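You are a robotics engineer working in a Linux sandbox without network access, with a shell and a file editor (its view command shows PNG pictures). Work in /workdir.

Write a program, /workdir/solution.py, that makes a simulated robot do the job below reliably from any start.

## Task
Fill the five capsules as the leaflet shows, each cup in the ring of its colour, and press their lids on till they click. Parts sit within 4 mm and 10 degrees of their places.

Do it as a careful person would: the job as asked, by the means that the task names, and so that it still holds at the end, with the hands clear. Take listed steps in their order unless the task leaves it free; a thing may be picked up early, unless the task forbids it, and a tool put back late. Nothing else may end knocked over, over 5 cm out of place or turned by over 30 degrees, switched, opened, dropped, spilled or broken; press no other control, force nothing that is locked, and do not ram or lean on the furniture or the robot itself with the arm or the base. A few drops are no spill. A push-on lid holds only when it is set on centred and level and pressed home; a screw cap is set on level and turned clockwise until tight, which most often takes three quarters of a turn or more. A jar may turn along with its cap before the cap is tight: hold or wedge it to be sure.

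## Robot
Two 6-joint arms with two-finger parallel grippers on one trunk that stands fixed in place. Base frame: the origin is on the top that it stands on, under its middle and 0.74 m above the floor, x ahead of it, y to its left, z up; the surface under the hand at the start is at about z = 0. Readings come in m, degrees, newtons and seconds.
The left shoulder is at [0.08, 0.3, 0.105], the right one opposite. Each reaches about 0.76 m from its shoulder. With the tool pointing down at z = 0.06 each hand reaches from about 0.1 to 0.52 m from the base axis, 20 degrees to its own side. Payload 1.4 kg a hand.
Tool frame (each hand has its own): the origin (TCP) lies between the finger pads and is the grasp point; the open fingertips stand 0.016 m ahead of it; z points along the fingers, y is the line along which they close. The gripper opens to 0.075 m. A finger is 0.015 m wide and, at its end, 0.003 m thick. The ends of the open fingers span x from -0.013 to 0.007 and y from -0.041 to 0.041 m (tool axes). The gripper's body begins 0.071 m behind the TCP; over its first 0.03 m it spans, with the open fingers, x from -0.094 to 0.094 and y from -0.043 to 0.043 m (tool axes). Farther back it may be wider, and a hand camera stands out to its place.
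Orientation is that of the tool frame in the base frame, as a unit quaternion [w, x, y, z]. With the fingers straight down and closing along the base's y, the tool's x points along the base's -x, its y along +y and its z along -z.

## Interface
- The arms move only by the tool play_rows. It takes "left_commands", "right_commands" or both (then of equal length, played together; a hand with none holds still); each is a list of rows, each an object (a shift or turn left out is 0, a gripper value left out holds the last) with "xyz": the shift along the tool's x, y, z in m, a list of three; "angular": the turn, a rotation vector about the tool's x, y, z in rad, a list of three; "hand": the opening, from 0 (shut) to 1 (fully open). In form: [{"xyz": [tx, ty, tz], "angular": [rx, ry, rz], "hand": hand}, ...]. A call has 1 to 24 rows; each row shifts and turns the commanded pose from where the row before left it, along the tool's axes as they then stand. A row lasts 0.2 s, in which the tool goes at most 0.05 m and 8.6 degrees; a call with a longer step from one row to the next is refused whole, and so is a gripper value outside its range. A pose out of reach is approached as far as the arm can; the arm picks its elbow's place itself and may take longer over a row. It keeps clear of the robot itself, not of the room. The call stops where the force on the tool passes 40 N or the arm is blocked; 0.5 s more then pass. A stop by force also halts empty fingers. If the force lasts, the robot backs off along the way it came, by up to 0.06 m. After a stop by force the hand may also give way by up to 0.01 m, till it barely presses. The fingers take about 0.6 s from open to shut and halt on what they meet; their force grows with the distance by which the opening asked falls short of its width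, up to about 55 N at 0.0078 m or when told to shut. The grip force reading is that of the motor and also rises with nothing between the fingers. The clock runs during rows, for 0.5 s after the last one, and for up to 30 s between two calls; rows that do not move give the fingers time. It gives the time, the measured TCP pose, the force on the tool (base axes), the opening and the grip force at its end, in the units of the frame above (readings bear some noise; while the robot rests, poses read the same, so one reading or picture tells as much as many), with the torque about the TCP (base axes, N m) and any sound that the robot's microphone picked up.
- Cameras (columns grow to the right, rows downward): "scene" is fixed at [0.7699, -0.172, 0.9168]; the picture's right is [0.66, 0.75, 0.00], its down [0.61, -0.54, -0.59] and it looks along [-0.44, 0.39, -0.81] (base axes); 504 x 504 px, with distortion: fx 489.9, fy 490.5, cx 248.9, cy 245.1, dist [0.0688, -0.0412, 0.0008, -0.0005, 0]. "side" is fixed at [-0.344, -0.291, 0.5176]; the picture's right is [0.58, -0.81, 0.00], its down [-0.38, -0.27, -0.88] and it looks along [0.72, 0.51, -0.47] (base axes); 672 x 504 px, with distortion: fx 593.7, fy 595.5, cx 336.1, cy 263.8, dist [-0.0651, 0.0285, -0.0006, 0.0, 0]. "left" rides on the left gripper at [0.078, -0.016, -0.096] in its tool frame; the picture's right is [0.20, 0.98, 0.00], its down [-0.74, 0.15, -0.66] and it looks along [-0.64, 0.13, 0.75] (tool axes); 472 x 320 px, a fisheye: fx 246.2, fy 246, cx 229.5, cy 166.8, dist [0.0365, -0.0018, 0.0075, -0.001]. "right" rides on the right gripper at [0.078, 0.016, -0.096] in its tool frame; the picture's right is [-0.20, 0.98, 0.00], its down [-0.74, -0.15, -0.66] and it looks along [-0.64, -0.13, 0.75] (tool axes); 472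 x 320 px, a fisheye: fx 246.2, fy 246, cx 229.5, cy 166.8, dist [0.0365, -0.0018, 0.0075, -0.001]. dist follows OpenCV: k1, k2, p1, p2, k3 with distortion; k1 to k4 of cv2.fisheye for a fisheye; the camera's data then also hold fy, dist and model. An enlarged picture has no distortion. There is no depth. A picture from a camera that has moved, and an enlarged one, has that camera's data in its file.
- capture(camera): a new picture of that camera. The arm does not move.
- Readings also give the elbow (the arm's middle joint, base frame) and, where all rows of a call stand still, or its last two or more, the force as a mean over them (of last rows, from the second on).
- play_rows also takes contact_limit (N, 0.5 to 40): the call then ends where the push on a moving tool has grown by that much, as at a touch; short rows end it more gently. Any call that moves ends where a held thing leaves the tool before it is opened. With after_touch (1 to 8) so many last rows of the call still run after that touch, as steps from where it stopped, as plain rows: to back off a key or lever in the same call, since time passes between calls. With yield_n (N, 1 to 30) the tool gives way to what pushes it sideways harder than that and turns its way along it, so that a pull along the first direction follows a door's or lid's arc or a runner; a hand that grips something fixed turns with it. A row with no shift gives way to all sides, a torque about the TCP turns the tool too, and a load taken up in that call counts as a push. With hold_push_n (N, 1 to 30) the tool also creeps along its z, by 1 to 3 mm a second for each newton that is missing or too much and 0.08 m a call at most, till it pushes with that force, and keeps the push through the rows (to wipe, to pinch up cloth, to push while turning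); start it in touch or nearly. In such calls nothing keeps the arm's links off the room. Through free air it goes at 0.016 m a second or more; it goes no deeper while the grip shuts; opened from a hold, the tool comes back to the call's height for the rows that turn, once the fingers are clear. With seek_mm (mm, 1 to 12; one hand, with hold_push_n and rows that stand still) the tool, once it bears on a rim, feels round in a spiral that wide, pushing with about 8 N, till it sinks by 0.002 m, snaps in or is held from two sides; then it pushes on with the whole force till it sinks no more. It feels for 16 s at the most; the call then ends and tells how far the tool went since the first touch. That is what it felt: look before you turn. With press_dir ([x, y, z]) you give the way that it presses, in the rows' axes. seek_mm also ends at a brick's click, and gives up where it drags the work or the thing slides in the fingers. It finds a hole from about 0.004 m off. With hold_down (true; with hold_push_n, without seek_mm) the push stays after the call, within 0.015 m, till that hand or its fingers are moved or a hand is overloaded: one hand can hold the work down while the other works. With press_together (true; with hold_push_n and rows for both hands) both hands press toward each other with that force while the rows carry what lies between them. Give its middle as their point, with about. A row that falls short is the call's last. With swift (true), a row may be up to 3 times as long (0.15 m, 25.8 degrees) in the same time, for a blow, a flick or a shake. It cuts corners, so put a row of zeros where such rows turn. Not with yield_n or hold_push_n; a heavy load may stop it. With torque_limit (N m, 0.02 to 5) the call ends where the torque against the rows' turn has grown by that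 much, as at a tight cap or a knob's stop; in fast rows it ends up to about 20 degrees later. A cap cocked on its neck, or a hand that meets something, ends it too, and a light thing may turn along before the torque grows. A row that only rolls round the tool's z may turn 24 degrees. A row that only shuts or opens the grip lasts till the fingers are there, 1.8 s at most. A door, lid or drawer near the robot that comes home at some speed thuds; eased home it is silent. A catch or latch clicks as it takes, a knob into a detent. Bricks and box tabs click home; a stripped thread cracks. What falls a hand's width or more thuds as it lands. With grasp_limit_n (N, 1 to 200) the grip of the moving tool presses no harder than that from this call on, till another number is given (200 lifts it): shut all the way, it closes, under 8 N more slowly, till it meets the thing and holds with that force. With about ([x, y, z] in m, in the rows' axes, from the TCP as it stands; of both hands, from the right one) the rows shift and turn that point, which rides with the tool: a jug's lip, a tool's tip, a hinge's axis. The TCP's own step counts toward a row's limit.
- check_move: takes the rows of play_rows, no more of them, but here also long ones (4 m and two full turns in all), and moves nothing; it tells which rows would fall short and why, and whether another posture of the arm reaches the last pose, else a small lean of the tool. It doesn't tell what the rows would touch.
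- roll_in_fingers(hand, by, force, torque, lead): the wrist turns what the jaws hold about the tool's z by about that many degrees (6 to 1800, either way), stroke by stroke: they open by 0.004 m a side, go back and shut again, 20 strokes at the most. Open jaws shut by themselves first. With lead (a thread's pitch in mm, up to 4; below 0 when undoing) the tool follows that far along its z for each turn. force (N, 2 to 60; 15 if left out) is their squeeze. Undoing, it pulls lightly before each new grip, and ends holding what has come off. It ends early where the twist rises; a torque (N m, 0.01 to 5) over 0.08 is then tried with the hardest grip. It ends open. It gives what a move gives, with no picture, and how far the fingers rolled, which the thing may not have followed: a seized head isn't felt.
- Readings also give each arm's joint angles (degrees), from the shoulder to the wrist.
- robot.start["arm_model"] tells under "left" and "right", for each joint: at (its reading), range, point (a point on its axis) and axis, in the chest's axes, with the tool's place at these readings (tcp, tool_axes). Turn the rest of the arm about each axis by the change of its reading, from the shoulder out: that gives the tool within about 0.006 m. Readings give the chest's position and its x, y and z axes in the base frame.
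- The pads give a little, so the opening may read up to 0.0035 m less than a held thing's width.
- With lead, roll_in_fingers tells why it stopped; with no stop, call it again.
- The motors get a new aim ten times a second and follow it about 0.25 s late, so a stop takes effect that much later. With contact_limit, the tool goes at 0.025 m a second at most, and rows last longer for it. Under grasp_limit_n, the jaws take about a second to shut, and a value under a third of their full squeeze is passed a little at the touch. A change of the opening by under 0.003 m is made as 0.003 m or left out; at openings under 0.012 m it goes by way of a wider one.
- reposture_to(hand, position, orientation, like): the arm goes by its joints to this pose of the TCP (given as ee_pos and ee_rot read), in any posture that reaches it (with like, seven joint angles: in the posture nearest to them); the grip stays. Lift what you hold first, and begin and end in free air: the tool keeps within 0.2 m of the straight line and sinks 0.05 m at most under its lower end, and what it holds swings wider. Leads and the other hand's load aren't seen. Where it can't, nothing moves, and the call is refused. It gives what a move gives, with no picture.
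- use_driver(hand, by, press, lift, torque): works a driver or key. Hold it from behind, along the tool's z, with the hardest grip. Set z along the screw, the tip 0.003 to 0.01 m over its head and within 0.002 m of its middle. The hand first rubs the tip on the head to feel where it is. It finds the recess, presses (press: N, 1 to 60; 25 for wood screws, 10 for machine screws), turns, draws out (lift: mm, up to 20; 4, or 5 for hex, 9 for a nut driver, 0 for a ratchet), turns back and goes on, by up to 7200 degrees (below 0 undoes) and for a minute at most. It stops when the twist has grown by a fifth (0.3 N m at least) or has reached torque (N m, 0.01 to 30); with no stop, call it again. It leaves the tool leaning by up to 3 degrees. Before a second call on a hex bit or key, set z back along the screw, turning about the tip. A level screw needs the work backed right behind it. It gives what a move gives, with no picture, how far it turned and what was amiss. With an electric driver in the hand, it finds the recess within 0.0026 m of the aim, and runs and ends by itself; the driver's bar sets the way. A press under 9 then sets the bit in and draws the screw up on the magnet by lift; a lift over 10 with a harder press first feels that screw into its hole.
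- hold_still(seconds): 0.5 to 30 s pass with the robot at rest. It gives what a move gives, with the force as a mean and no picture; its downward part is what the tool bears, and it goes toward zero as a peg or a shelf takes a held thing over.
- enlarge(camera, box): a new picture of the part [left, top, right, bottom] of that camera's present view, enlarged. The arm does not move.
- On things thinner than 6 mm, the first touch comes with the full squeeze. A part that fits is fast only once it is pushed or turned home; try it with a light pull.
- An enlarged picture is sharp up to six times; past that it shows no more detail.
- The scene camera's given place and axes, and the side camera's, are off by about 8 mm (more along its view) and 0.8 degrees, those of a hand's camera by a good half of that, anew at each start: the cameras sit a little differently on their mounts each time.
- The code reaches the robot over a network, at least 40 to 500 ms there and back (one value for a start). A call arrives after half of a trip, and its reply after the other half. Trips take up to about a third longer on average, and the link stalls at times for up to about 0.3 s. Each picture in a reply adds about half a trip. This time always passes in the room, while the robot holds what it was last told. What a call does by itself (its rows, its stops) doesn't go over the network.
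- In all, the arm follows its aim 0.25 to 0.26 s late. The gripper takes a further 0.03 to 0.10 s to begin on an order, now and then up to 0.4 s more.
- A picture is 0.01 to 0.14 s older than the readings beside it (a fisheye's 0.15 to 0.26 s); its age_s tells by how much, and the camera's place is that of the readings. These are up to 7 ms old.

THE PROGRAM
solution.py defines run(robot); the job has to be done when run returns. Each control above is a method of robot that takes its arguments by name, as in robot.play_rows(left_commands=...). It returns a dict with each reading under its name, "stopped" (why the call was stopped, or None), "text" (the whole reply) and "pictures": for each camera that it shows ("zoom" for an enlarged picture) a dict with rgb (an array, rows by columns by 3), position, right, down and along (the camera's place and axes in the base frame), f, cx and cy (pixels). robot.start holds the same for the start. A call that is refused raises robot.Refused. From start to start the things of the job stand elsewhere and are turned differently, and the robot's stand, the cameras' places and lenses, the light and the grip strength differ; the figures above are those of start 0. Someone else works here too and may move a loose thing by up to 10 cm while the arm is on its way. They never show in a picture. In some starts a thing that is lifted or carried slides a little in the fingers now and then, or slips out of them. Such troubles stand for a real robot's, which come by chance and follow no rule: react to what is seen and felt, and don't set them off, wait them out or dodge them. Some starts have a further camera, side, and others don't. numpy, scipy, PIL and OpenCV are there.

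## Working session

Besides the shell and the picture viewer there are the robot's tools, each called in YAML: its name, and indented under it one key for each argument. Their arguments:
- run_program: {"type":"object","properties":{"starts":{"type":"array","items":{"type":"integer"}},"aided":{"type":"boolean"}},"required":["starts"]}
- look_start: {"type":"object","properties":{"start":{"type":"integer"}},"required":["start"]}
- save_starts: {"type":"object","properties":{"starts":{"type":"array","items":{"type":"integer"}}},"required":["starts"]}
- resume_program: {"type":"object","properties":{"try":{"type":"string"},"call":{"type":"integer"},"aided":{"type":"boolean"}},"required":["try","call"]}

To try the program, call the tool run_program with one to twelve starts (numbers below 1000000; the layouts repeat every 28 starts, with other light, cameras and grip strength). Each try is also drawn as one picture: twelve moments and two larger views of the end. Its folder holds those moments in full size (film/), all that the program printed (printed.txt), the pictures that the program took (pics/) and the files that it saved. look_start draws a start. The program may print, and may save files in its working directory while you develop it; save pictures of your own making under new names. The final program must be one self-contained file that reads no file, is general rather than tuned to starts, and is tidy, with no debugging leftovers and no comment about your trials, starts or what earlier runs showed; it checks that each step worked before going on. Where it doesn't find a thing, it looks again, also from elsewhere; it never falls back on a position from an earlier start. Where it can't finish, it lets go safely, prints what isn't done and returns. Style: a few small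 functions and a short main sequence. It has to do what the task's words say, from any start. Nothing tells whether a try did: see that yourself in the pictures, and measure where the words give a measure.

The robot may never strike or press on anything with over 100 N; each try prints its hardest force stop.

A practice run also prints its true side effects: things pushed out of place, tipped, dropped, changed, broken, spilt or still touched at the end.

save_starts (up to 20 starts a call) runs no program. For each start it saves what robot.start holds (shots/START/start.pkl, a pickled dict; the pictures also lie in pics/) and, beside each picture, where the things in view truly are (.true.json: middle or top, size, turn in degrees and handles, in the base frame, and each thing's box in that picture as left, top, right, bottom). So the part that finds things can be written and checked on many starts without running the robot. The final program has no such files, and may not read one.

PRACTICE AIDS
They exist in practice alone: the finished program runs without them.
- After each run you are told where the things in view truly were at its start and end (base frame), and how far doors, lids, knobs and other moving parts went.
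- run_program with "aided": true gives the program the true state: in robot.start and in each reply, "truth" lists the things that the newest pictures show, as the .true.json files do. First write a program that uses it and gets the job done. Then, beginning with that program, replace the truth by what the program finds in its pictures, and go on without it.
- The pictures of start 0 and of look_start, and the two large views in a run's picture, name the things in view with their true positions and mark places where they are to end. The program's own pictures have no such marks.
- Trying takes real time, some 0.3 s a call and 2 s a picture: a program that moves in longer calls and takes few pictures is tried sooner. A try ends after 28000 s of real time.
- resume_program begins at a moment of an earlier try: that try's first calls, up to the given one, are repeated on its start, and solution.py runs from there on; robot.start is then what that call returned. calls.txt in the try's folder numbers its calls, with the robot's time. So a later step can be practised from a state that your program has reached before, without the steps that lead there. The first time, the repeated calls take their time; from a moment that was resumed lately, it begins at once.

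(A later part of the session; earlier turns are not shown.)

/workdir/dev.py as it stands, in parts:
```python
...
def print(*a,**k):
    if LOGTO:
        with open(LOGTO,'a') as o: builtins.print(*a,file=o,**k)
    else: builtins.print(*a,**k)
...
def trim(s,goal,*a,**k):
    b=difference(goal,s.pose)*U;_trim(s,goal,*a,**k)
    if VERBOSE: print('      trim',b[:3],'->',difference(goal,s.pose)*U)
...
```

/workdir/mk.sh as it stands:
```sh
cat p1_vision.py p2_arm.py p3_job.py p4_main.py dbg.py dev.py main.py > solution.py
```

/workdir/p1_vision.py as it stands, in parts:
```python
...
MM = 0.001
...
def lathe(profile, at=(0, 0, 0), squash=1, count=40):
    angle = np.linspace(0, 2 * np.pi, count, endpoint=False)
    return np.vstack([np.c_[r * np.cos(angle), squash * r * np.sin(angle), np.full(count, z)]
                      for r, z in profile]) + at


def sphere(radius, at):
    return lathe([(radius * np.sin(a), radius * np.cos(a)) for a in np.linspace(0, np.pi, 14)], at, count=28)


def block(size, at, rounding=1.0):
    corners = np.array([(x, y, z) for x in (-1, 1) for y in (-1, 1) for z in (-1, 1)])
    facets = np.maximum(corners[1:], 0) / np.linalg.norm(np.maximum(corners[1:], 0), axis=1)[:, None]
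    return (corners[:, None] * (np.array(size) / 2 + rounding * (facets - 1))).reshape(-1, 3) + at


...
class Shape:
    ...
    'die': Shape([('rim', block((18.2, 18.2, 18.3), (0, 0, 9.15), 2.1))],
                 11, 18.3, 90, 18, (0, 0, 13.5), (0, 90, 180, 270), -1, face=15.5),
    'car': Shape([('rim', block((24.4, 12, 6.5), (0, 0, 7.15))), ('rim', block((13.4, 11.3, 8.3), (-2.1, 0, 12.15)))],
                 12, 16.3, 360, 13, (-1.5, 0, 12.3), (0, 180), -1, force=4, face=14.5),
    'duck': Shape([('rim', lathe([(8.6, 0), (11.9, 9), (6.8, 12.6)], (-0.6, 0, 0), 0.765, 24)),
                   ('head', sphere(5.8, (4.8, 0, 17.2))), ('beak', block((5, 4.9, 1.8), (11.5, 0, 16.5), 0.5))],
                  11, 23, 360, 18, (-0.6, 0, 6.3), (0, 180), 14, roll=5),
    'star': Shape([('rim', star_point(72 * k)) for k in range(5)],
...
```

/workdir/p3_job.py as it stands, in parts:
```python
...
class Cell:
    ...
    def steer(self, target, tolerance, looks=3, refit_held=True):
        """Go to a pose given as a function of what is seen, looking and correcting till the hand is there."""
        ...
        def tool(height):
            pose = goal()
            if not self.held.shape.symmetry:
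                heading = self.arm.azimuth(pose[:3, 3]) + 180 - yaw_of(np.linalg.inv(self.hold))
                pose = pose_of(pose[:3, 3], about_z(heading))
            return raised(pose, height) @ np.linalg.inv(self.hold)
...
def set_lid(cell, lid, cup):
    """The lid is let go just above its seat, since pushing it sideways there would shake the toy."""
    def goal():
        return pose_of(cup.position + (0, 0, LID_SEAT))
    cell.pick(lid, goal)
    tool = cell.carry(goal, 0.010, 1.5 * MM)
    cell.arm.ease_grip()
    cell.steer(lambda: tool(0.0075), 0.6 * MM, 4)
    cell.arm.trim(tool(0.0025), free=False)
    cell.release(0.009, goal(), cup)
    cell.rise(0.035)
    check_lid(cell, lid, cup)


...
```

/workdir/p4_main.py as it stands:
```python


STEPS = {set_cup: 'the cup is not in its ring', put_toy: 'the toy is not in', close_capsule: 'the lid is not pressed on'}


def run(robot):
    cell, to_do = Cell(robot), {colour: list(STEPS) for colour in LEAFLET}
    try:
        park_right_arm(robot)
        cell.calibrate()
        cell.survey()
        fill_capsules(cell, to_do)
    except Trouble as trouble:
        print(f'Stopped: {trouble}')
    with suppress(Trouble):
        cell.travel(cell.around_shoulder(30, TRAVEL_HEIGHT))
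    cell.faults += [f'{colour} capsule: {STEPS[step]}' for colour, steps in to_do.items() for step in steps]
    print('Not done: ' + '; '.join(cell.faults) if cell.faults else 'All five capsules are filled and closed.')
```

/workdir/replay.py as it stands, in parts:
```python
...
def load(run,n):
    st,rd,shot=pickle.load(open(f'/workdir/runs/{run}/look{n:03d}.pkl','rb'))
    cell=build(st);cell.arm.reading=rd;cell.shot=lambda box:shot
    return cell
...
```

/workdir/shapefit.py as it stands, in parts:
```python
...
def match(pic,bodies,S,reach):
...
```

```bash
cd /workdir && export OMP_NUM_THREADS=1; cat > ev9.py <<'EOF'
# per lid landing: lid height/offset before the last trim, at release and after; toy shifts at each stage
import sys,re,glob,pickle,numpy as np
C=dict(green='duck',pink='die',blue='car',red='star',yellow='ball')
for d in sorted(sum((glob.glob('runs/%s_*'%a) for a in sys.argv[1].split(',')),[])):
    L=open(d+'/log.txt').read().split('\n');log={}
    f=open(d+'/log.pkl','rb')
    while True:
        try:n,k,a,r=pickle.load(f);log[n]=(k,r)
        except EOFError:break
    def T(n,*w):
        while log[n][0]!='play_rows': n-=1
        return [np.r_[np.array(x['centre'])*1e3,x['yaw'],x['tilt']] for x in log[n][1].get('truth') or [] if all(q in x['name'] for q in w)]
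    for i,l in enumerate(L):
        if not re.match(r'\s+release lid',l): continue
        g=[int(re.match(r'\s*\[(\d+)\]',q).group(1)) for q in L[i:i+2] if '] grip' in q][0]
        m=next((re.match(r'== close_capsule (\w+) \w+: call (\d+)',q) for q in L[i:] if q.startswith('== close')),None)
        if not m: continue
        c,e=m.group(1),int(m.group(2))
        p=g-2
        while log[p][0]!='enlarge': p-=1
        sn=[n for n in range(g,e) if 'snap' in log[n][1].get('text','')]
        try:
            def st(n):
                cup=T(n,c,'cup')[0];toy=T(n,C[c])[0];lid=min(T(n,'lid'),key=lambda x:np.linalg.norm((x-cup)[:2]));return cup,toy,lid
            S=[st(n) for n in (p,g-1,g,sn[0]-1,sn[0],e-2)]
        except Exception as x: print(d,c,'?',x);continue
        f=lambda v:'(%+d,%+d)'%tuple(np.round(v[:2]))
        rel=[s[1]-s[0] for s in S]
        big=max(np.linalg.norm((b-a)[:2]) for a,b in zip(rel,rel[1:]))
        print('%-7s %-6s lid z %d>%d>%d off %s>%s t%d>%d cup %s y%+d| toy %s land %s drop %s press %s snap %s end %s %s'%(d[5:].replace('start',''),c,S[0][2][2],S[1][2][2],S[2][2][2],f(S[0][2]-S[0][0]),f(S[1][2]-S[0][0]),S[1][2][4],S[2][2][4],f(S[2][0]-S[0][0]),(S[2][0]-S[0][0])[3],f(rel[0]),*[f(b-a) for a,b in zip(rel,rel[1:])],'<<<' if big>1.9 else ''))
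EOF
python ev9.py 034,038,039 | sed 's/(+0,+0)/  .    /g'
```

```text
034_25  green  lid z 72>69>66 off   .    >(+2,-1) t2>0 cup   .     y+0| toy (+1,-2) land   .     drop (+1,-1) press (+0,+1) snap   .     end (-1,+0) 
034_25  pink   lid z 73>68>66 off   .    >  .     t2>0 cup   .     y+0| toy   .     land   .     drop   .     press   .     snap (+1,+0) end   .     
034_25  blue   lid z 73>69>66 off   .    >  .     t2>0 cup   .     y+0| toy   .     land   .     drop   .     press   .     snap (+1,+0) end (-1,+0) 
034_25  red    lid z 74>69>66 off   .    >  .     t2>0 cup   .     y+0| toy (+1,-2) land   .     drop   .     press   .     snap   .     end   .     
034_25  yellow lid z 74>68>66 off (+0,-1)>(+0,-1) t2>0 cup   .     y+0| toy (+0,-1) land   .     drop   .     press   .     snap (+1,+0) end (-1,+0) 
034_26  green  lid z 73>68>66 off (+2,+0)>(+1,+0) t1>0 cup   .     y+0| toy (+0,-2) land (+1,+0) drop   .     press   .     snap   .     end (-1,+1) 
034_26  pink   lid z 73>67>66 off   .    >  .     t2>0 cup   .     y+0| toy (-3,-1) land   .     drop   .     press   .     snap (+1,+0) end   .     
034_26  blue   lid z 73>68>66 off (+0,-1)>(+0,-1) t2>0 cup   .     y+0| toy (-2,-4) land   .     drop   .     press   .     snap   .     end   .     
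034_26  red    lid z 74>70>66 off (-1,+1)>(-2,+1) t2>0 cup   .     y+0| toy (-1,+0) land   .     drop   .     press (+0,-1) snap   .     end   .     
034_26  yellow lid z 72>66>66 off (+0,-1)>  .     t0>0 cup   .     y+0| toy (-2,+1) land   .     drop   .     press   .     snap (+0,-1) end (+0,+1) 
034_27  green  lid z 72>66>66 off (+1,+0)>(+1,+0) t2>0 cup (+1,+0) y+0| toy (+2,-1) land (-1,+0) drop   .     press   .     snap   .     end (+1,+0) 
034_27  pink   lid z 73>67>66 off (-1,+1)>  .     t1>0 cup   .     y+0| toy (+0,+3) land (+0,+1) drop   .     press (-1,+0) snap   .     end   .     
034_27  blue   lid z 74>69>66 off   .    >(-1,+0) t2>0 cup   .     y+0| toy   .     land   .     drop   .     press   .     snap (+1,+0) end   .     
034_27  red    lid z 73>68>66 off (-1,+0)>  .     t1>0 cup   .     y+0| toy (-3,-2) land   .     drop   .     press   .     snap (+1,+0) end (-1,+0) 
034_27  yellow lid z 73>66>66 off (+0,+1)>(+1,+0) t1>0 cup   .     y+0| toy (+1,+0) land (+0,-1) drop   .     press (+0,-1) snap (+0,+1) end (+0,-1) 
034_31  green  lid z 73>67>66 off (+1,+0)>(+1,+0) t2>0 cup   .     y+0| toy (+0,-1) land   .     drop   .     press (-1,+0) snap (+1,+0) end   .     
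034_31  pink   lid z 72>67>66 off   .    >  .     t2>0 cup   .     y+0| toy (-1,+1) land   .     drop   .     press   .     snap (+1,+1) end   .     
034_31  blue   lid z 73>68>66 off (+1,+0)>(+1,+0) t2>0 cup   .     y+0| toy (-1,-1) land   .     drop   .     press (+0,-1) snap   .     end   .     
034_31  red    lid z 73>68>66 off   .    >  .     t1>0 cup   .     y+0| toy (+1,+0) land   .     drop   .     press (+0,-1) snap   .     end   .     
034_31  yellow lid z 73>66>66 off   .    >(+1,-1) t2>0 cup   .     y+2| toy (-1,-1) land (-2,-1) drop (+1,+1) press   .     snap   .     end   .     <<<
034_33  green  lid z 74>67>66 off (+1,+0)>  .     t1>0 cup   .     y+1| toy (+1,+0) land   .     drop   .     press   .     snap   .     end   .     
034_33  pink   lid z 73>67>66 off (-1,+0)>  .     t1>0 cup (+1,+0) y+1| toy (-2,+3) land (-1,+1) drop (+0,-1) press (+1,+1) snap   .     end   .     
034_33  blue   lid z 73>68>66 off   .    >(+1,-1) t2>0 cup (+1,-1) y+0| toy (-1,+0) land (+0,+1) drop (-1,+0) press (+1,-1) snap   .     end   .     
034_33  red    lid z 72>71>66 off   .    >(-1,+0) t1>0 cup   .     y+0| toy (-1,+0) land   .     drop   .     press (+1,+0) snap   .     end (+0,-1) 
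034_33  yellow lid z 74>70>66 off (-1,+0)>(-1,+1) t2>0 cup   .     y+0| toy   .     land   .     drop   .     press   .     snap   .     end   .     
034_35  green  lid z 74>67>66 off (+1,+0)>  .     t2>0 cup   .     y+0| toy (+0,-1) land   .     drop   .     press   .     snap   .     end   .     
034_35  pink   lid z 75>71>66 off (-1,+0)>(+0,-1) t8>0 cup   .     y+0| toy   .     land   .     drop   .     press   .     snap   .     end   .     
034_35  red    lid z 74>67>66 off   .    >(+1,+0) t2>0 cup (-1,+1) y+1| toy   .     land (-1,+0) drop (+0,-1) press (+0,+1) snap   .     end   .     
034_35  yellow lid z 73>67>66 off   .    >(-1,+1) t2>0 cup (-1,+1) y+0| toy (-2,+2) land (+1,+0) drop   .     press   .     snap   .     end (-1,+0) 
038_32  green  lid z 73>68>66 off (+1,+0)>  .     t2>0 cup   .     y+0| toy (+0,-2) land   .     drop   .     press (+0,+1) snap   .     end   .     
038_32  pink   lid z 73>69>66 off   .    >(+0,+1) t2>0 cup   .     y+0| toy (-1,+0) land   .     drop   .     press (-1,-1) snap   .     end (+1,+0) 
038_32  blue   lid z 74>68>66 off   .    >(+1,-1) t2>0 cup   .     y+0| toy (+0,-1) land   .     drop   .     press   .     snap   .     end   .     
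038_32  yellow lid z 73>68>66 off   .    >  .     t2>0 cup   .     y+1| toy (+0,-3) land (-2,+0) drop   .     press (+0,-2) snap (-1,+0) end (+1,+0) <<<
038_37  green  lid z 74>71>66 off (-1,+0)>(+3,-1) t2>0 cup   .     y+0| toy (-1,-1) land   .     drop   .     press   .     snap   .     end   .     
038_37  pink   lid z 72>69>66 off   .    >(-1,+0) t1>0 cup   .     y+0| toy (+0,-2) land   .     drop (+0,+1) press   .     snap   .     end   .     
038_37  blue   lid z 74>69>66 off   .    >  .     t2>0 cup   .     y+0| toy (+2,-1) land (-1,+0) drop   .     press   .     snap (+0,+1) end   .     
038_37  red    lid z 73>68>66 off   .    >(+1,-1) t2>0 cup   .     y+0| toy (+1,-1) land   .     drop   .     press (-1,+0) snap   .     end   .     
runs/038_start39 green ? list index out of range
runs/038_start39 pink ? list index out of range
runs/038_start39 blue ? list index out of range
runs/038_start39 red ? list index out of range
runs/038_start42 green ? list index out of range
038_42  pink   lid z 74>67>66 off (-1,+1)>(-1,+1) t2>0 cup (+1,+0) y+1| toy   .     land (-1,+1) drop (-1,-1) press (+1,+0) snap (-1,+0) end   .     
038_42  red    lid z 72>68>66 off   .    >(+0,+1) t3>0 cup (+0,+1) y+0| toy (+0,+1) land (+0,-1) drop   .     press   .     snap   .     end (+0,+1) 
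038_42  yellow lid z 74>69>66 off   .    >(+1,+0) t2>0 cup   .     y+0| toy (-1,+1) land   .     drop   .     press   .     snap   .     end   .     
038_49  green  lid z 72>66>66 off (+2,+0)>(+1,+0) t1>0 cup (+1,+0) y+0| toy (+1,-2) land (-1,+0) drop   .     press (+1,+0) snap   .     end   .     
038_49  pink   lid z 73>67>66 off (+1,+0)>  .     t1>0 cup   .     y-1| toy   .     land (-1,+0) drop   .     press   .     snap   .     end   .     
038_49  blue   lid z 73>69>66 off   .    >  .     t2>0 cup   .     y+0| toy (-1,+0) land   .     drop   .     press (+0,-1) snap   .     end   .     
038_50  green  lid z 73>69>66 off   .    >  .     t4>0 cup   .     y+0| toy (-1,-2) land   .     drop   .     press   .     snap   .     end   .     
038_50  pink   lid z 73>69>66 off (-1,+1)>(+1,+0) t1>0 cup   .     y+0| toy (-1,+0) land   .     drop (+0,-1) press   .     snap   .     end (+0,+1) 
038_50  blue   lid z 75>69>66 off (-1,+0)>(-1,+1) t1>0 cup   .     y-1| toy (+1,-1) land   .     drop (-1,+0) press   .     snap   .     end   .     
038_50  red    lid z 74>69>66 off (-1,+0)>(-1,+0) t1>0 cup   .     y+0| toy (+0,-1) land   .     drop   .     press (-1,+1) snap (+1,+0) end   .     
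038_50  yellow lid z 73>67>66 off (-1,+0)>  .     t1>0 cup   .     y+0| toy   .     land   .     drop   .     press   .     snap   .     end   .     
039_28  green  lid z 73>69>66 off (-1,+0)>(-1,+0) t2>0 cup   .     y+0| toy (-1,-1) land   .     drop   .     press (+1,+0) snap   .     end   .     
039_28  pink   lid z 73>69>66 off   .    >  .     t1>0 cup   .     y+0| toy (+1,+5) land   .     drop   .     press   .     snap (+1,+1) end (-1,-1) 
039_28  blue   lid z 72>68>66 off   .    >  .     t2>0 cup   .     y+0| toy (+0,-1) land   .     drop   .     press   .     snap   .     end   .     
039_28  red    lid z 73>68>66 off   .    >  .     t2>0 cup   .     y+0| toy   .     land   .     drop   .     press   .     snap   .     end   .     
039_28  yellow lid z 73>68>66 off (-1,+0)>(+1,-1) t1>0 cup   .     y-1| toy (-1,+1) land   .     drop (+1,-1) press (+0,-1) snap (+0,+1) end   .     
039_29  green  lid z 72>69>66 off (+1,-1)>(+3,-1) t2>0 cup   .     y+0| toy (-1,-2) land   .     drop (+1,-1) press   .     snap   .     end   .     
039_29  pink   lid z 73>67>66 off   .    >  .     t2>0 cup   .     y+1| toy (+0,-1) land   .     drop   .     press   .     snap   .     end   .     
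039_29  blue   lid z 74>68>66 off   .    >  .     t2>0 cup   .     y+0| toy (+0,-1) land   .     drop   .     press (+0,+1) snap   .     end   .     
039_29  red    lid z 73>66>66 off   .    >(+1,-1) t1>0 cup   .     y+0| toy (+1,-1) land   .     drop   .     press (-1,+0) snap   .     end (+1,+0) 
039_29  yellow lid z 73>67>66 off   .    >  .     t2>0 cup   .     y+0| toy (-1,+1) land   .     drop   .     press   .     snap (+0,-1) end (+0,+1) 
039_36  green  lid z 74>67>66 off   .    >  .     t1>0 cup   .     y+2| toy (+0,-1) land (-3,+0) drop   .     press (-1,+0) snap   .     end   .     <<<
039_36  pink   lid z 74>68>66 off   .    >(-1,+1) t1>0 cup   .     y+0| toy (+1,+0) land   .     drop   .     press   .     snap (+0,-1) end   .     
039_36  blue   lid z 74>68>66 off   .    >  .     t1>0 cup   .     y-1| toy (+1,+0) land (-1,+1) drop   .     press   .     snap   .     end   .     
039_36  red    lid z 73>69>66 off (+0,-1)>(+0,-1) t2>0 cup   .     y+0| toy (+0,-1) land   .     drop   .     press (+0,+1) snap   .     end   .     
039_36  yellow lid z 73>67>66 off (+1,+0)>  .     t2>0 cup   .     y+1| toy (-1,+0) land   .     drop   .     press   .     snap (+0,+1) end   .     
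039_38  green  lid z 73>71>66 off   .    >  .     t1>0 cup   .     y+0| toy (-1,-2) land   .     drop   .     press   .     snap   .     end   .     
039_38  pink   lid z 72>69>66 off   .    >(+1,-1) t1>0 cup   .     y+0| toy (+0,+1) land   .     drop   .     press (-1,+0) snap   .     end   .     
039_38  blue   lid z 74>69>66 off (-1,+0)>  .     t2>0 cup   .     y+0| toy (+1,-1) land   .     drop   .     press (-1,+0) snap   .     end   .     
039_38  red    lid z 73>68>66 off   .    >  .     t2>0 cup (+0,+1) y+1| toy (+1,+0) land (-2,-1) drop (+1,+0) press (-1,+1) snap   .     end   .     <<<
039_38  yellow lid z 72>68>66 off (+1,+0)>  .     t2>0 cup   .     y+0| toy   .     land   .     drop   .     press (-1,+0) snap   .     end   .     
039_40  green  lid z 72>71>66 off (+1,-1)>(+1,+0) t1>0 cup   .     y+0| toy (+1,-2) land   .     drop   .     press (+0,+1) snap   .     end   .     
039_40  pink   lid z 73>68>66 off   .    >  .     t2>0 cup   .     y+0| toy (-1,+0) land   .     drop   .     press   .     snap (+0,+1) end (+0,-1) 
039_40  blue   lid z 73>69>66 off   .    >  .     t2>0 cup   .     y+0| toy (+0,-1) land   .     drop   .     press   .     snap (+0,+1) end   .     
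039_40  red    lid z 73>69>66 off   .    >(+0,+1) t2>0 cup   .     y+0| toy (+1,-1) land   .     drop   .     press (-1,+0) snap (+1,+0) end   .     
039_40  yellow lid z 72>68>66 off   .    >  .     t2>0 cup   .     y+2| toy   .     land (-1,+0) drop (+1,+1) press (+0,-1) snap (-1,+0) end   .     
039_41  green  lid z 72>69>66 off (+1,+0)>  .     t2>0 cup   .     y+0| toy (+1,+0) land   .     drop   .     press (-1,+0) snap (+1,+0) end   .     
039_41  pink   lid z 73>67>66 off   .    >(+1,+0) t1>0 cup (+1,+0) y+0| toy (+0,+1) land (-1,+0) drop   .     press (+1,+0) snap   .     end   .     
039_41  blue   lid z 74>69>66 off   .    >(+1,-1) t2>0 cup   .     y+0| toy (+1,-1) land   .     drop   .     press   .     snap   .     end   .     
039_41  red    lid z 74>68>66 off (-1,+1)>(+1,+0) t2>0 cup   .     y+0| toy (+1,-1) land   .     drop   .     press (+0,-1) snap   .     end   .     
039_41  yellow lid z 73>67>66 off (-1,+1)>(+0,+1) t2>0 cup (+0,+1) y+1| toy   .     land   .     drop   .     press (+0,-1) snap   .     end (+1,+1) 
039_44  green  lid z 73>68>66 off (+1,+0)>  .     t2>0 cup   .     y+0| toy (+0,-1) land   .     drop   .     press   .     snap   .     end   .     
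039_44  pink   lid z 73>71>66 off (-1,+0)>(-1,+0) t1>0 cup   .     y+0| toy (-1,+0) land   .     drop   .     press   .     snap   .     end   .     
039_44  blue   lid z 73>67>66 off   .    >(+1,-1) t1>0 cup   .     y+0| toy (+0,-2) land (+0,+1) drop (+0,-1) press   .     snap   .     end (+1,+0) 
039_44  red    lid z 74>68>66 off   .    >(+1,+0) t2>0 cup   .     y+0| toy (+1,+0) land   .     drop   .     press (+0,-1) snap   .     end   .     
039_44  yellow lid z 73>67>66 off (-1,+0)>  .     t2>0 cup   .     y+0| toy   .     land   .     drop   .     press   .     snap   .     end   .     
```

```bash
cd /workdir && export OMP_NUM_THREADS=1; python - <<'EOF'
s=open('p1_vision.py').read()
a='''    'duck': Shape([('rim', lathe([(8.6, 0), (11.9, 9), (6.8, 12.6)], (-0.6, 0, 0), 0.765, 24)),
                   ('head', sphere(5.8, (4.8, 0, 17.2))), ('beak', block((5, 4.9, 1.8), (11.5, 0, 16.5), 0.5))],
                  11, 23, 360, 18, (-0.6, 0, 6.3), (0, 180), 14, roll=5),'''
b='''    'duck': Shape([('rim', lathe([(8.6, 0), (11.9, 9), (6.8, 12.6)], (-1.4, 0, 0), 0.765, 24)),
                   ('head', sphere(5.8, (4, 0, 17.2))), ('beak', block((5, 4.9, 1.8), (10.7, 0, 16.5), 0.5))],
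                  11, 23, 360, 18, (-1, 0, 6.3), (0, 180), 13, roll=5),'''
assert a in s;s=s.replace(a,b)
a="(0, 0, 13.5), (0, 90, 180, 270), -1, face=15.5)";assert a in s
s=s.replace(a,"(0, 0, 13), (0, 90, 180, 270), 4.5, face=15.5)")
open('p1_vision.py','w').write(s)
s=open('p3_job.py').read()
a='''    cell.steer(lambda: tool(0.0075), 0.6 * MM, 4)
    cell.arm.trim(tool(0.0025), free=False)
'''
b='''    cell.steer(lambda: tool(0.0065), 0.6 * MM, 4)
'''
assert a in s;s=s.replace(a,b)
s=s.replace('"""The lid is let go just above its seat, since pushing it sideways there would shake the toy."""','"""The lid is let go just over the lip and centres itself; guided down, it would jolt the cup and the toy."""')
open('p3_job.py','w').write(s)
EOF
sh mk.sh; python -c "import solution"; grep -n "def set_lid" -A14 p3_job.py
```

```text
468:def set_lid(cell, lid, cup):
469-    """The lid is let go just over the lip and centres itself; guided down, it would jolt the cup and the toy."""
470-    def goal():
471-        return pose_of(cup.position + (0, 0, LID_SEAT))
472-    cell.pick(lid, goal)
473-    tool = cell.carry(goal, 0.010, 1.5 * MM)
474-    cell.arm.ease_grip()
475-    cell.steer(lambda: tool(0.0065), 0.6 * MM, 4)
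476-    cell.release(0.009, goal(), cup)
477-    cell.rise(0.035)
478-    check_lid(cell, lid, cup)
479-
480-
481-def check_lid(cell, lid, cup):
482-    seat, lid.settled = pose_of(cup.position + (0, 0, LID_SEAT)), False
```

run_program:
  starts: [34,45,46,47,48,51,52,53]
  aided: true

```text
start 34: the program ran to its end; ended at 863 s after 611 calls; force stops 0; side effects: none; picture: runs/040_start34/film.png
truly, at the start (base frame, m): capsule holder middle [0.368, 0.141, 0.024], turned -135.0 degrees; green capsule cup middle [0.54, 0.367, 0.021], turned -135.0 degrees; toy duck middle [0.549, 0.269, 0.017], turned -135.0 degrees; pink capsule cup middle [0.637, 0.357, 0.021], turned -135.0 degrees; toy die middle [0.284, 0.004, 0.015], turned -135.0 degrees; blue capsule cup middle [0.583, 0.411, 0.021], turned -135.0 degrees; toy car middle [0.506, 0.226, 0.014], turned -135.0 degrees; red capsule cup middle [0.452, 0.279, 0.021], turned -135.0 degrees; star eraser middle [0.241, -0.041, 0.014], turned -135.0 degrees; yellow capsule cup middle [0.496, 0.323, 0.021], turned -135.0 degrees; bouncy ball middle [0.593, 0.313, 0.017], turned -135.0 degrees; clear capsule lid middle [0.152, -0.128, 0.019], turned -135.0 degrees; clear capsule lid middle [0.23, 0.057, 0.019], turned -135.0 degrees; clear capsule lid middle [0.186, 0.013, 0.019], turned -135.0 degrees; clear capsule lid middle [0.142, -0.03, 0.019], turned -135.0 degrees; clear capsule lid middle [0.098, -0.074, 0.019], turned -135.0 degrees
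truly, at the end (base frame, m): capsule holder middle [0.367, 0.142, 0.024], turned -135.0 degrees; green capsule cup middle [0.437, 0.168, 0.043], turned -158.0 degrees; toy duck middle [0.438, 0.166, 0.042], turned -136.0 degrees; pink capsule cup middle [0.388, 0.12, 0.043], turned -165.0 degrees; toy die middle [0.388, 0.12, 0.04], turned -135.0 degrees; blue capsule cup middle [0.34, 0.071, 0.043], turned 164.0 degrees; toy car middle [0.34, 0.07, 0.039], turned -135.0 degrees; red capsule cup middle [0.369, 0.187, 0.043], turned -158.0 degrees; star eraser middle [0.37, 0.187, 0.039], turned -135.0 degrees; yellow capsule cup middle [0.322, 0.14, 0.043], turned -170.0 degrees; bouncy ball middle [0.322, 0.14, 0.042], turned -172.0 degrees; clear capsule lid middle [0.388, 0.12, 0.065], turned -93.0 degrees; clear capsule lid middle [0.322, 0.14, 0.065], turned -117.0 degrees; clear capsule lid middle [0.369, 0.187, 0.065], turned -70.0 degrees; clear capsule lid middle [0.34, 0.071, 0.065], turned -83.0 degrees; clear capsule lid middle [0.437, 0.168, 0.065], turned -68.0 degrees
faults []

start 45: the program ran to its end; ended at 855 s after 593 calls; force stops 0; side effects: none; picture: runs/040_start45/film.png
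truly, at the start (base frame, m): capsule holder middle [0.368, 0.141, 0.024], turned -135.0 degrees; green capsule cup middle [0.54, 0.367, 0.021], turned -135.0 degrees; toy duck middle [0.549, 0.269, 0.017], turned -135.0 degrees; pink capsule cup middle [0.637, 0.357, 0.021], turned -135.0 degrees; toy die middle [0.284, 0.004, 0.015], turned -135.0 degrees; blue capsule cup middle [0.583, 0.411, 0.021], turned -135.0 degrees; toy car middle [0.506, 0.226, 0.014], turned -135.0 degrees; red capsule cup middle [0.452, 0.279, 0.021], turned -135.0 degrees; star eraser middle [0.241, -0.041, 0.014], turned -135.0 degrees; yellow capsule cup middle [0.496, 0.323, 0.021], turned -135.0 degrees; bouncy ball middle [0.593, 0.313, 0.017], turned -135.0 degrees; clear capsule lid middle [0.152, -0.128, 0.019], turned -135.0 degrees; clear capsule lid middle [0.23, 0.057, 0.019], turned -135.0 degrees; clear capsule lid middle [0.186, 0.013, 0.019], turned -135.0 degrees; clear capsule lid middle [0.142, -0.03, 0.019], turned -135.0 degrees; clear capsule lid middle [0.098, -0.074, 0.019], turned -135.0 degrees
truly, at the end (base frame, m): capsule holder middle [0.367, 0.142, 0.024], turned -135.0 degrees; green capsule cup middle [0.437, 0.168, 0.043], turned -169.0 degrees; toy duck middle [0.437, 0.167, 0.042], turned -135.0 degrees; pink capsule cup middle [0.389, 0.12, 0.043], turned -166.0 degrees; toy die middle [0.388, 0.121, 0.04], turned -137.0 degrees; blue capsule cup middle [0.341, 0.072, 0.043], turned 168.0 degrees; toy car middle [0.341, 0.071, 0.039], turned -132.0 degrees; red capsule cup middle [0.369, 0.187, 0.043], turned -158.0 degrees; star eraser middle [0.37, 0.187, 0.039], turned -134.0 degrees; yellow capsule cup middle [0.321, 0.14, 0.043],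 turned -168.0 degrees; bouncy ball middle [0.32, 0.14, 0.042], turned -170.0 degrees; clear capsule lid middle [0.389, 0.12, 0.065], turned -93.0 degrees; clear capsule lid middle [0.321, 0.14, 0.065], turned -107.0 degrees; clear capsule lid middle [0.369, 0.187, 0.065], turned -66.0 degrees; clear capsule lid middle [0.341, 0.072, 0.065], turned -87.0 degrees; clear capsule lid middle [0.437, 0.168, 0.065], turned -64.0 degrees
faults []

start 46: the program ran to its end; ended at 866 s after 616 calls; force stops 0; side effects: none; picture: runs/040_start46/film.png
truly, at the start (base frame, m): capsule holder middle [0.368, 0.141, 0.024], turned -135.0 degrees; green capsule cup middle [0.54, 0.367, 0.021], turned -135.0 degrees; toy duck middle [0.549, 0.269, 0.017], turned -135.0 degrees; pink capsule cup middle [0.637, 0.357, 0.021], turned -135.0 degrees; toy die middle [0.284, 0.004, 0.015], turned -135.0 degrees; blue capsule cup middle [0.583, 0.411, 0.021], turned -135.0 degrees; toy car middle [0.506, 0.226, 0.014], turned -135.0 degrees; red capsule cup middle [0.452, 0.279, 0.021], turned -135.0 degrees; star eraser middle [0.241, -0.041, 0.014], turned -135.0 degrees; yellow capsule cup middle [0.496, 0.323, 0.021], turned -135.0 degrees; bouncy ball middle [0.593, 0.313, 0.017], turned -135.0 degrees; clear capsule lid middle [0.152, -0.128, 0.019], turned -135.0 degrees; clear capsule lid middle [0.23, 0.057, 0.019], turned -135.0 degrees; clear capsule lid middle [0.186, 0.013, 0.019], turned -135.0 degrees; clear capsule lid middle [0.142, -0.03, 0.019], turned -135.0 degrees; clear capsule lid middle [0.098, -0.074, 0.019], turned -135.0 degrees
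truly, at the end (base frame, m): capsule holder middle [0.367, 0.142, 0.024], turned -135.0 degrees; green capsule cup middle [0.437, 0.167, 0.043], turned -155.0 degrees; toy duck middle [0.437, 0.166, 0.042], turned -135.0 degrees; pink capsule cup middle [0.389, 0.12, 0.043], turned -163.0 degrees; toy die middle [0.388, 0.121, 0.04], turned -136.0 degrees; blue capsule cup middle [0.341, 0.071, 0.043], turned 178.0 degrees; toy car middle [0.342, 0.071, 0.039], turned -137.0 degrees; red capsule cup middle [0.369, 0.187, 0.043], turned -154.0 degrees; star eraser middle [0.371, 0.186, 0.039], turned -135.0 degrees; yellow capsule cup middle [0.321, 0.14, 0.043], turned -163.0 degrees; bouncy ball middle [0.32, 0.14, 0.042], turned -161.0 degrees; clear capsule lid middle [0.389, 0.12, 0.065], turned -72.0 degrees; clear capsule lid middle [0.321, 0.14, 0.065], turned -105.0 degrees; clear capsule lid middle [0.369, 0.187, 0.065], turned -64.0 degrees; clear capsule lid middle [0.341, 0.071, 0.065], turned -83.0 degrees; clear capsule lid middle [0.437, 0.167, 0.065], turned -63.0 degrees
faults []

start 47: the program ran to its end; ended at 895 s after 612 calls; force stops 0; side effects: none; picture: runs/040_start47/film.png
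truly, at the start (base frame, m): capsule holder middle [0.368, 0.141, 0.024], turned -135.0 degrees; green capsule cup middle [0.54, 0.367, 0.021], turned -135.0 degrees; toy duck middle [0.549, 0.269, 0.017], turned -135.0 degrees; pink capsule cup middle [0.637, 0.357, 0.021], turned -135.0 degrees; toy die middle [0.284, 0.004, 0.015], turned -135.0 degrees; blue capsule cup middle [0.583, 0.411, 0.021], turned -135.0 degrees; toy car middle [0.506, 0.226, 0.014], turned -135.0 degrees; red capsule cup middle [0.452, 0.279, 0.021], turned -135.0 degrees; star eraser middle [0.241, -0.041, 0.014], turned -135.0 degrees; yellow capsule cup middle [0.496, 0.323, 0.021], turned -135.0 degrees; bouncy ball middle [0.593, 0.313, 0.017], turned -135.0 degrees; clear capsule lid middle [0.152, -0.128, 0.019], turned -135.0 degrees; clear capsule lid middle [0.23, 0.057, 0.019], turned -135.0 degrees; clear capsule lid middle [0.186, 0.013, 0.019], turned -135.0 degrees; clear capsule lid middle [0.142, -0.03, 0.019], turned -135.0 degrees; clear capsule lid middle [0.098, -0.074, 0.019], turned -135.0 degrees
truly, at the end (base frame, m): capsule holder middle [0.367, 0.142, 0.024], turned -135.0 degrees; green capsule cup middle [0.437, 0.167, 0.043], turned -150.0 degrees; toy duck middle [0.438, 0.166, 0.042], turned -136.0 degrees; pink capsule cup middle [0.389, 0.12, 0.043], turned -165.0 degrees; toy die middle [0.388, 0.119, 0.04], turned -135.0 degrees; blue capsule cup middle [0.341, 0.072, 0.043], turned 170.0 degrees; toy car middle [0.342, 0.072, 0.039], turned -136.0 degrees; red capsule cup middle [0.369, 0.187, 0.043], turned -158.0 degrees; star eraser middle [0.368, 0.187, 0.039], turned -136.0 degrees; yellow capsule cup middle [0.321, 0.14, 0.043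], turned -163.0 degrees; bouncy ball middle [0.32, 0.141, 0.042], turned -165.0 degrees; clear capsule lid middle [0.389, 0.12, 0.065], turned -91.0 degrees; clear capsule lid middle [0.321, 0.14, 0.065], turned -110.0 degrees; clear capsule lid middle [0.369, 0.187, 0.065], turned -68.0 degrees; clear capsule lid middle [0.341, 0.072, 0.065], turned -87.0 degrees; clear capsule lid middle [0.437, 0.167, 0.065], turned -65.0 degrees
faults []

start 48: the simulator could not run this start; take another

start 51: the program ran to its end; ended at 1057 s after 618 calls; force stops 0; side effects: none; picture: runs/040_start51/film.png
truly, at the start (base frame, m): capsule holder middle [0.368, 0.141, 0.024], turned -135.0 degrees; green capsule cup middle [0.54, 0.367, 0.021], turned -135.0 degrees; toy duck middle [0.549, 0.269, 0.017], turned -135.0 degrees; pink capsule cup middle [0.637, 0.357, 0.021], turned -135.0 degrees; toy die middle [0.284, 0.004, 0.015], turned -135.0 degrees; blue capsule cup middle [0.583, 0.411, 0.021], turned -135.0 degrees; toy car middle [0.506, 0.226, 0.014], turned -135.0 degrees; red capsule cup middle [0.452, 0.279, 0.021], turned -135.0 degrees; star eraser middle [0.241, -0.041, 0.014], turned -135.0 degrees; yellow capsule cup middle [0.496, 0.323, 0.021], turned -135.0 degrees; bouncy ball middle [0.593, 0.313, 0.017], turned -135.0 degrees; clear capsule lid middle [0.152, -0.128, 0.019], turned -135.0 degrees; clear capsule lid middle [0.23, 0.057, 0.019], turned -135.0 degrees; clear capsule lid middle [0.186, 0.013, 0.019], turned -135.0 degrees; clear capsule lid middle [0.142, -0.03, 0.019], turned -135.0 degrees; clear capsule lid middle [0.098, -0.074, 0.019], turned -135.0 degrees
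truly, at the end (base frame, m): capsule holder middle [0.367, 0.142, 0.024], turned -135.0 degrees; green capsule cup middle [0.437, 0.168, 0.043], turned -158.0 degrees; toy duck middle [0.437, 0.167, 0.042], turned -128.0 degrees; pink capsule cup middle [0.388, 0.119, 0.043], turned -165.0 degrees; toy die middle [0.388, 0.119, 0.04], turned -134.0 degrees; blue capsule cup middle [0.341, 0.072, 0.043], turned 165.0 degrees; toy car middle [0.34, 0.072, 0.039], turned -135.0 degrees; red capsule cup middle [0.369, 0.187, 0.043], turned -157.0 degrees; star eraser middle [0.369, 0.186, 0.039], turned -137.0 degrees; yellow capsule cup middle [0.32, 0.14, 0.043], turned -166.0 degrees; bouncy ball middle [0.319, 0.14, 0.042], turned -164.0 degrees; clear capsule lid middle [0.388, 0.119, 0.065], turned -80.0 degrees; clear capsule lid middle [0.32, 0.14, 0.065], turned -108.0 degrees; clear capsule lid middle [0.369, 0.187, 0.065], turned -67.0 degrees; clear capsule lid middle [0.341, 0.072, 0.065], turned -88.0 degrees; clear capsule lid middle [0.437, 0.168, 0.065], turned -67.0 degrees
faults []

start 52: the program ran to its end; ended at 1144 s after 624 calls; force stops 0; side effects: none; picture: runs/040_start52/film.png
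truly, at the start (base frame, m): capsule holder middle [0.368, 0.141, 0.024], turned -135.0 degrees; green capsule cup middle [0.54, 0.367, 0.021], turned -135.0 degrees; toy duck middle [0.549, 0.269, 0.017], turned -135.0 degrees; pink capsule cup middle [0.637, 0.357, 0.021], turned -135.0 degrees; toy die middle [0.284, 0.004, 0.015], turned -135.0 degrees; blue capsule cup middle [0.583, 0.411, 0.021], turned -135.0 degrees; toy car middle [0.506, 0.226, 0.014], turned -135.0 degrees; red capsule cup middle [0.452, 0.279, 0.021], turned -135.0 degrees; star eraser middle [0.241, -0.041, 0.014], turned -135.0 degrees; yellow capsule cup middle [0.496, 0.323, 0.021], turned -135.0 degrees; bouncy ball middle [0.593, 0.313, 0.017], turned -135.0 degrees; clear capsule lid middle [0.152, -0.128, 0.019], turned -135.0 degrees; clear capsule lid middle [0.23, 0.057, 0.019], turned -135.0 degrees; clear capsule lid middle [0.186, 0.013, 0.019], turned -135.0 degrees; clear capsule lid middle [0.142, -0.03, 0.019], turned -135.0 degrees; clear capsule lid middle [0.098, -0.074, 0.019], turned -135.0 degrees
truly, at the end (base frame, m): capsule holder middle [0.367, 0.142, 0.024], turned -135.0 degrees; green capsule cup middle [0.437, 0.167, 0.043], turned -165.0 degrees; toy duck middle [0.437, 0.166, 0.042], turned -137.0 degrees; pink capsule cup middle [0.389, 0.12, 0.043], turned -162.0 degrees; toy die middle [0.388, 0.122, 0.04], turned -133.0 degrees; blue capsule cup middle [0.341, 0.072, 0.043], turned 164.0 degrees; toy car middle [0.342, 0.071, 0.039], turned -133.0 degrees; red capsule cup middle [0.369, 0.187, 0.043], turned -161.0 degrees; star eraser middle [0.369, 0.187, 0.039], turned -137.0 degrees; yellow capsule cup middle [0.322, 0.14, 0.043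], turned -174.0 degrees; bouncy ball middle [0.317, 0.145, 0.043], turned -163.0 degrees; clear capsule lid middle [0.389, 0.12, 0.065], turned -86.0 degrees; clear capsule lid middle [0.322, 0.14, 0.065], turned -105.0 degrees; clear capsule lid middle [0.369, 0.187, 0.065], turned -65.0 degrees; clear capsule lid middle [0.341, 0.072, 0.065], turned -84.0 degrees; clear capsule lid middle [0.437, 0.167, 0.065], turned -64.0 degrees
faults ["the ball is in its cup, but doesn't sit in the middle or is turned"]

start 53: the program ran to its end; ended at 1017 s after 609 calls; force stops 0; side effects: none; picture: runs/040_start53/film.png
truly, at the start (base frame, m): capsule holder middle [0.368, 0.141, 0.024], turned -135.0 degrees; green capsule cup middle [0.54, 0.367, 0.021], turned -135.0 degrees; toy duck middle [0.549, 0.269, 0.017], turned -135.0 degrees; pink capsule cup middle [0.637, 0.357, 0.021], turned -135.0 degrees; toy die middle [0.284, 0.004, 0.015], turned -135.0 degrees; blue capsule cup middle [0.583, 0.411, 0.021], turned -135.0 degrees; toy car middle [0.506, 0.226, 0.014], turned -135.0 degrees; red capsule cup middle [0.452, 0.279, 0.021], turned -135.0 degrees; star eraser middle [0.241, -0.041, 0.014], turned -135.0 degrees; yellow capsule cup middle [0.496, 0.323, 0.021], turned -135.0 degrees; bouncy ball middle [0.593, 0.313, 0.017], turned -135.0 degrees; clear capsule lid middle [0.152, -0.128, 0.019], turned -135.0 degrees; clear capsule lid middle [0.23, 0.057, 0.019], turned -135.0 degrees; clear capsule lid middle [0.186, 0.013, 0.019], turned -135.0 degrees; clear capsule lid middle [0.142, -0.03, 0.019], turned -135.0 degrees; clear capsule lid middle [0.098, -0.074, 0.019], turned -135.0 degrees
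truly, at the end (base frame, m): capsule holder middle [0.367, 0.142, 0.024], turned -135.0 degrees; green capsule cup middle [0.437, 0.168, 0.043], turned -163.0 degrees; toy duck middle [0.437, 0.166, 0.042], turned -136.0 degrees; pink capsule cup middle [0.389, 0.121, 0.043], turned -165.0 degrees; toy die middle [0.388, 0.121, 0.04], turned -135.0 degrees; blue capsule cup middle [0.341, 0.072, 0.043], turned 168.0 degrees; toy car middle [0.342, 0.071, 0.039], turned -136.0 degrees; red capsule cup middle [0.369, 0.187, 0.043], turned -153.0 degrees; star eraser middle [0.37, 0.187, 0.039], turned -135.0 degrees; yellow capsule cup middle [0.321, 0.139, 0.043], turned -173.0 degrees; bouncy ball middle [0.321, 0.139, 0.042], turned -171.0 degrees; clear capsule lid middle [0.389, 0.121, 0.065], turned -90.0 degrees; clear capsule lid middle [0.321, 0.139, 0.065], turned -108.0 degrees; clear capsule lid middle [0.369, 0.187, 0.065], turned -66.0 degrees; clear capsule lid middle [0.341, 0.072, 0.065], turned -77.0 degrees; clear capsule lid middle [0.437, 0.168, 0.065], turned -66.0 degrees
faults []
```

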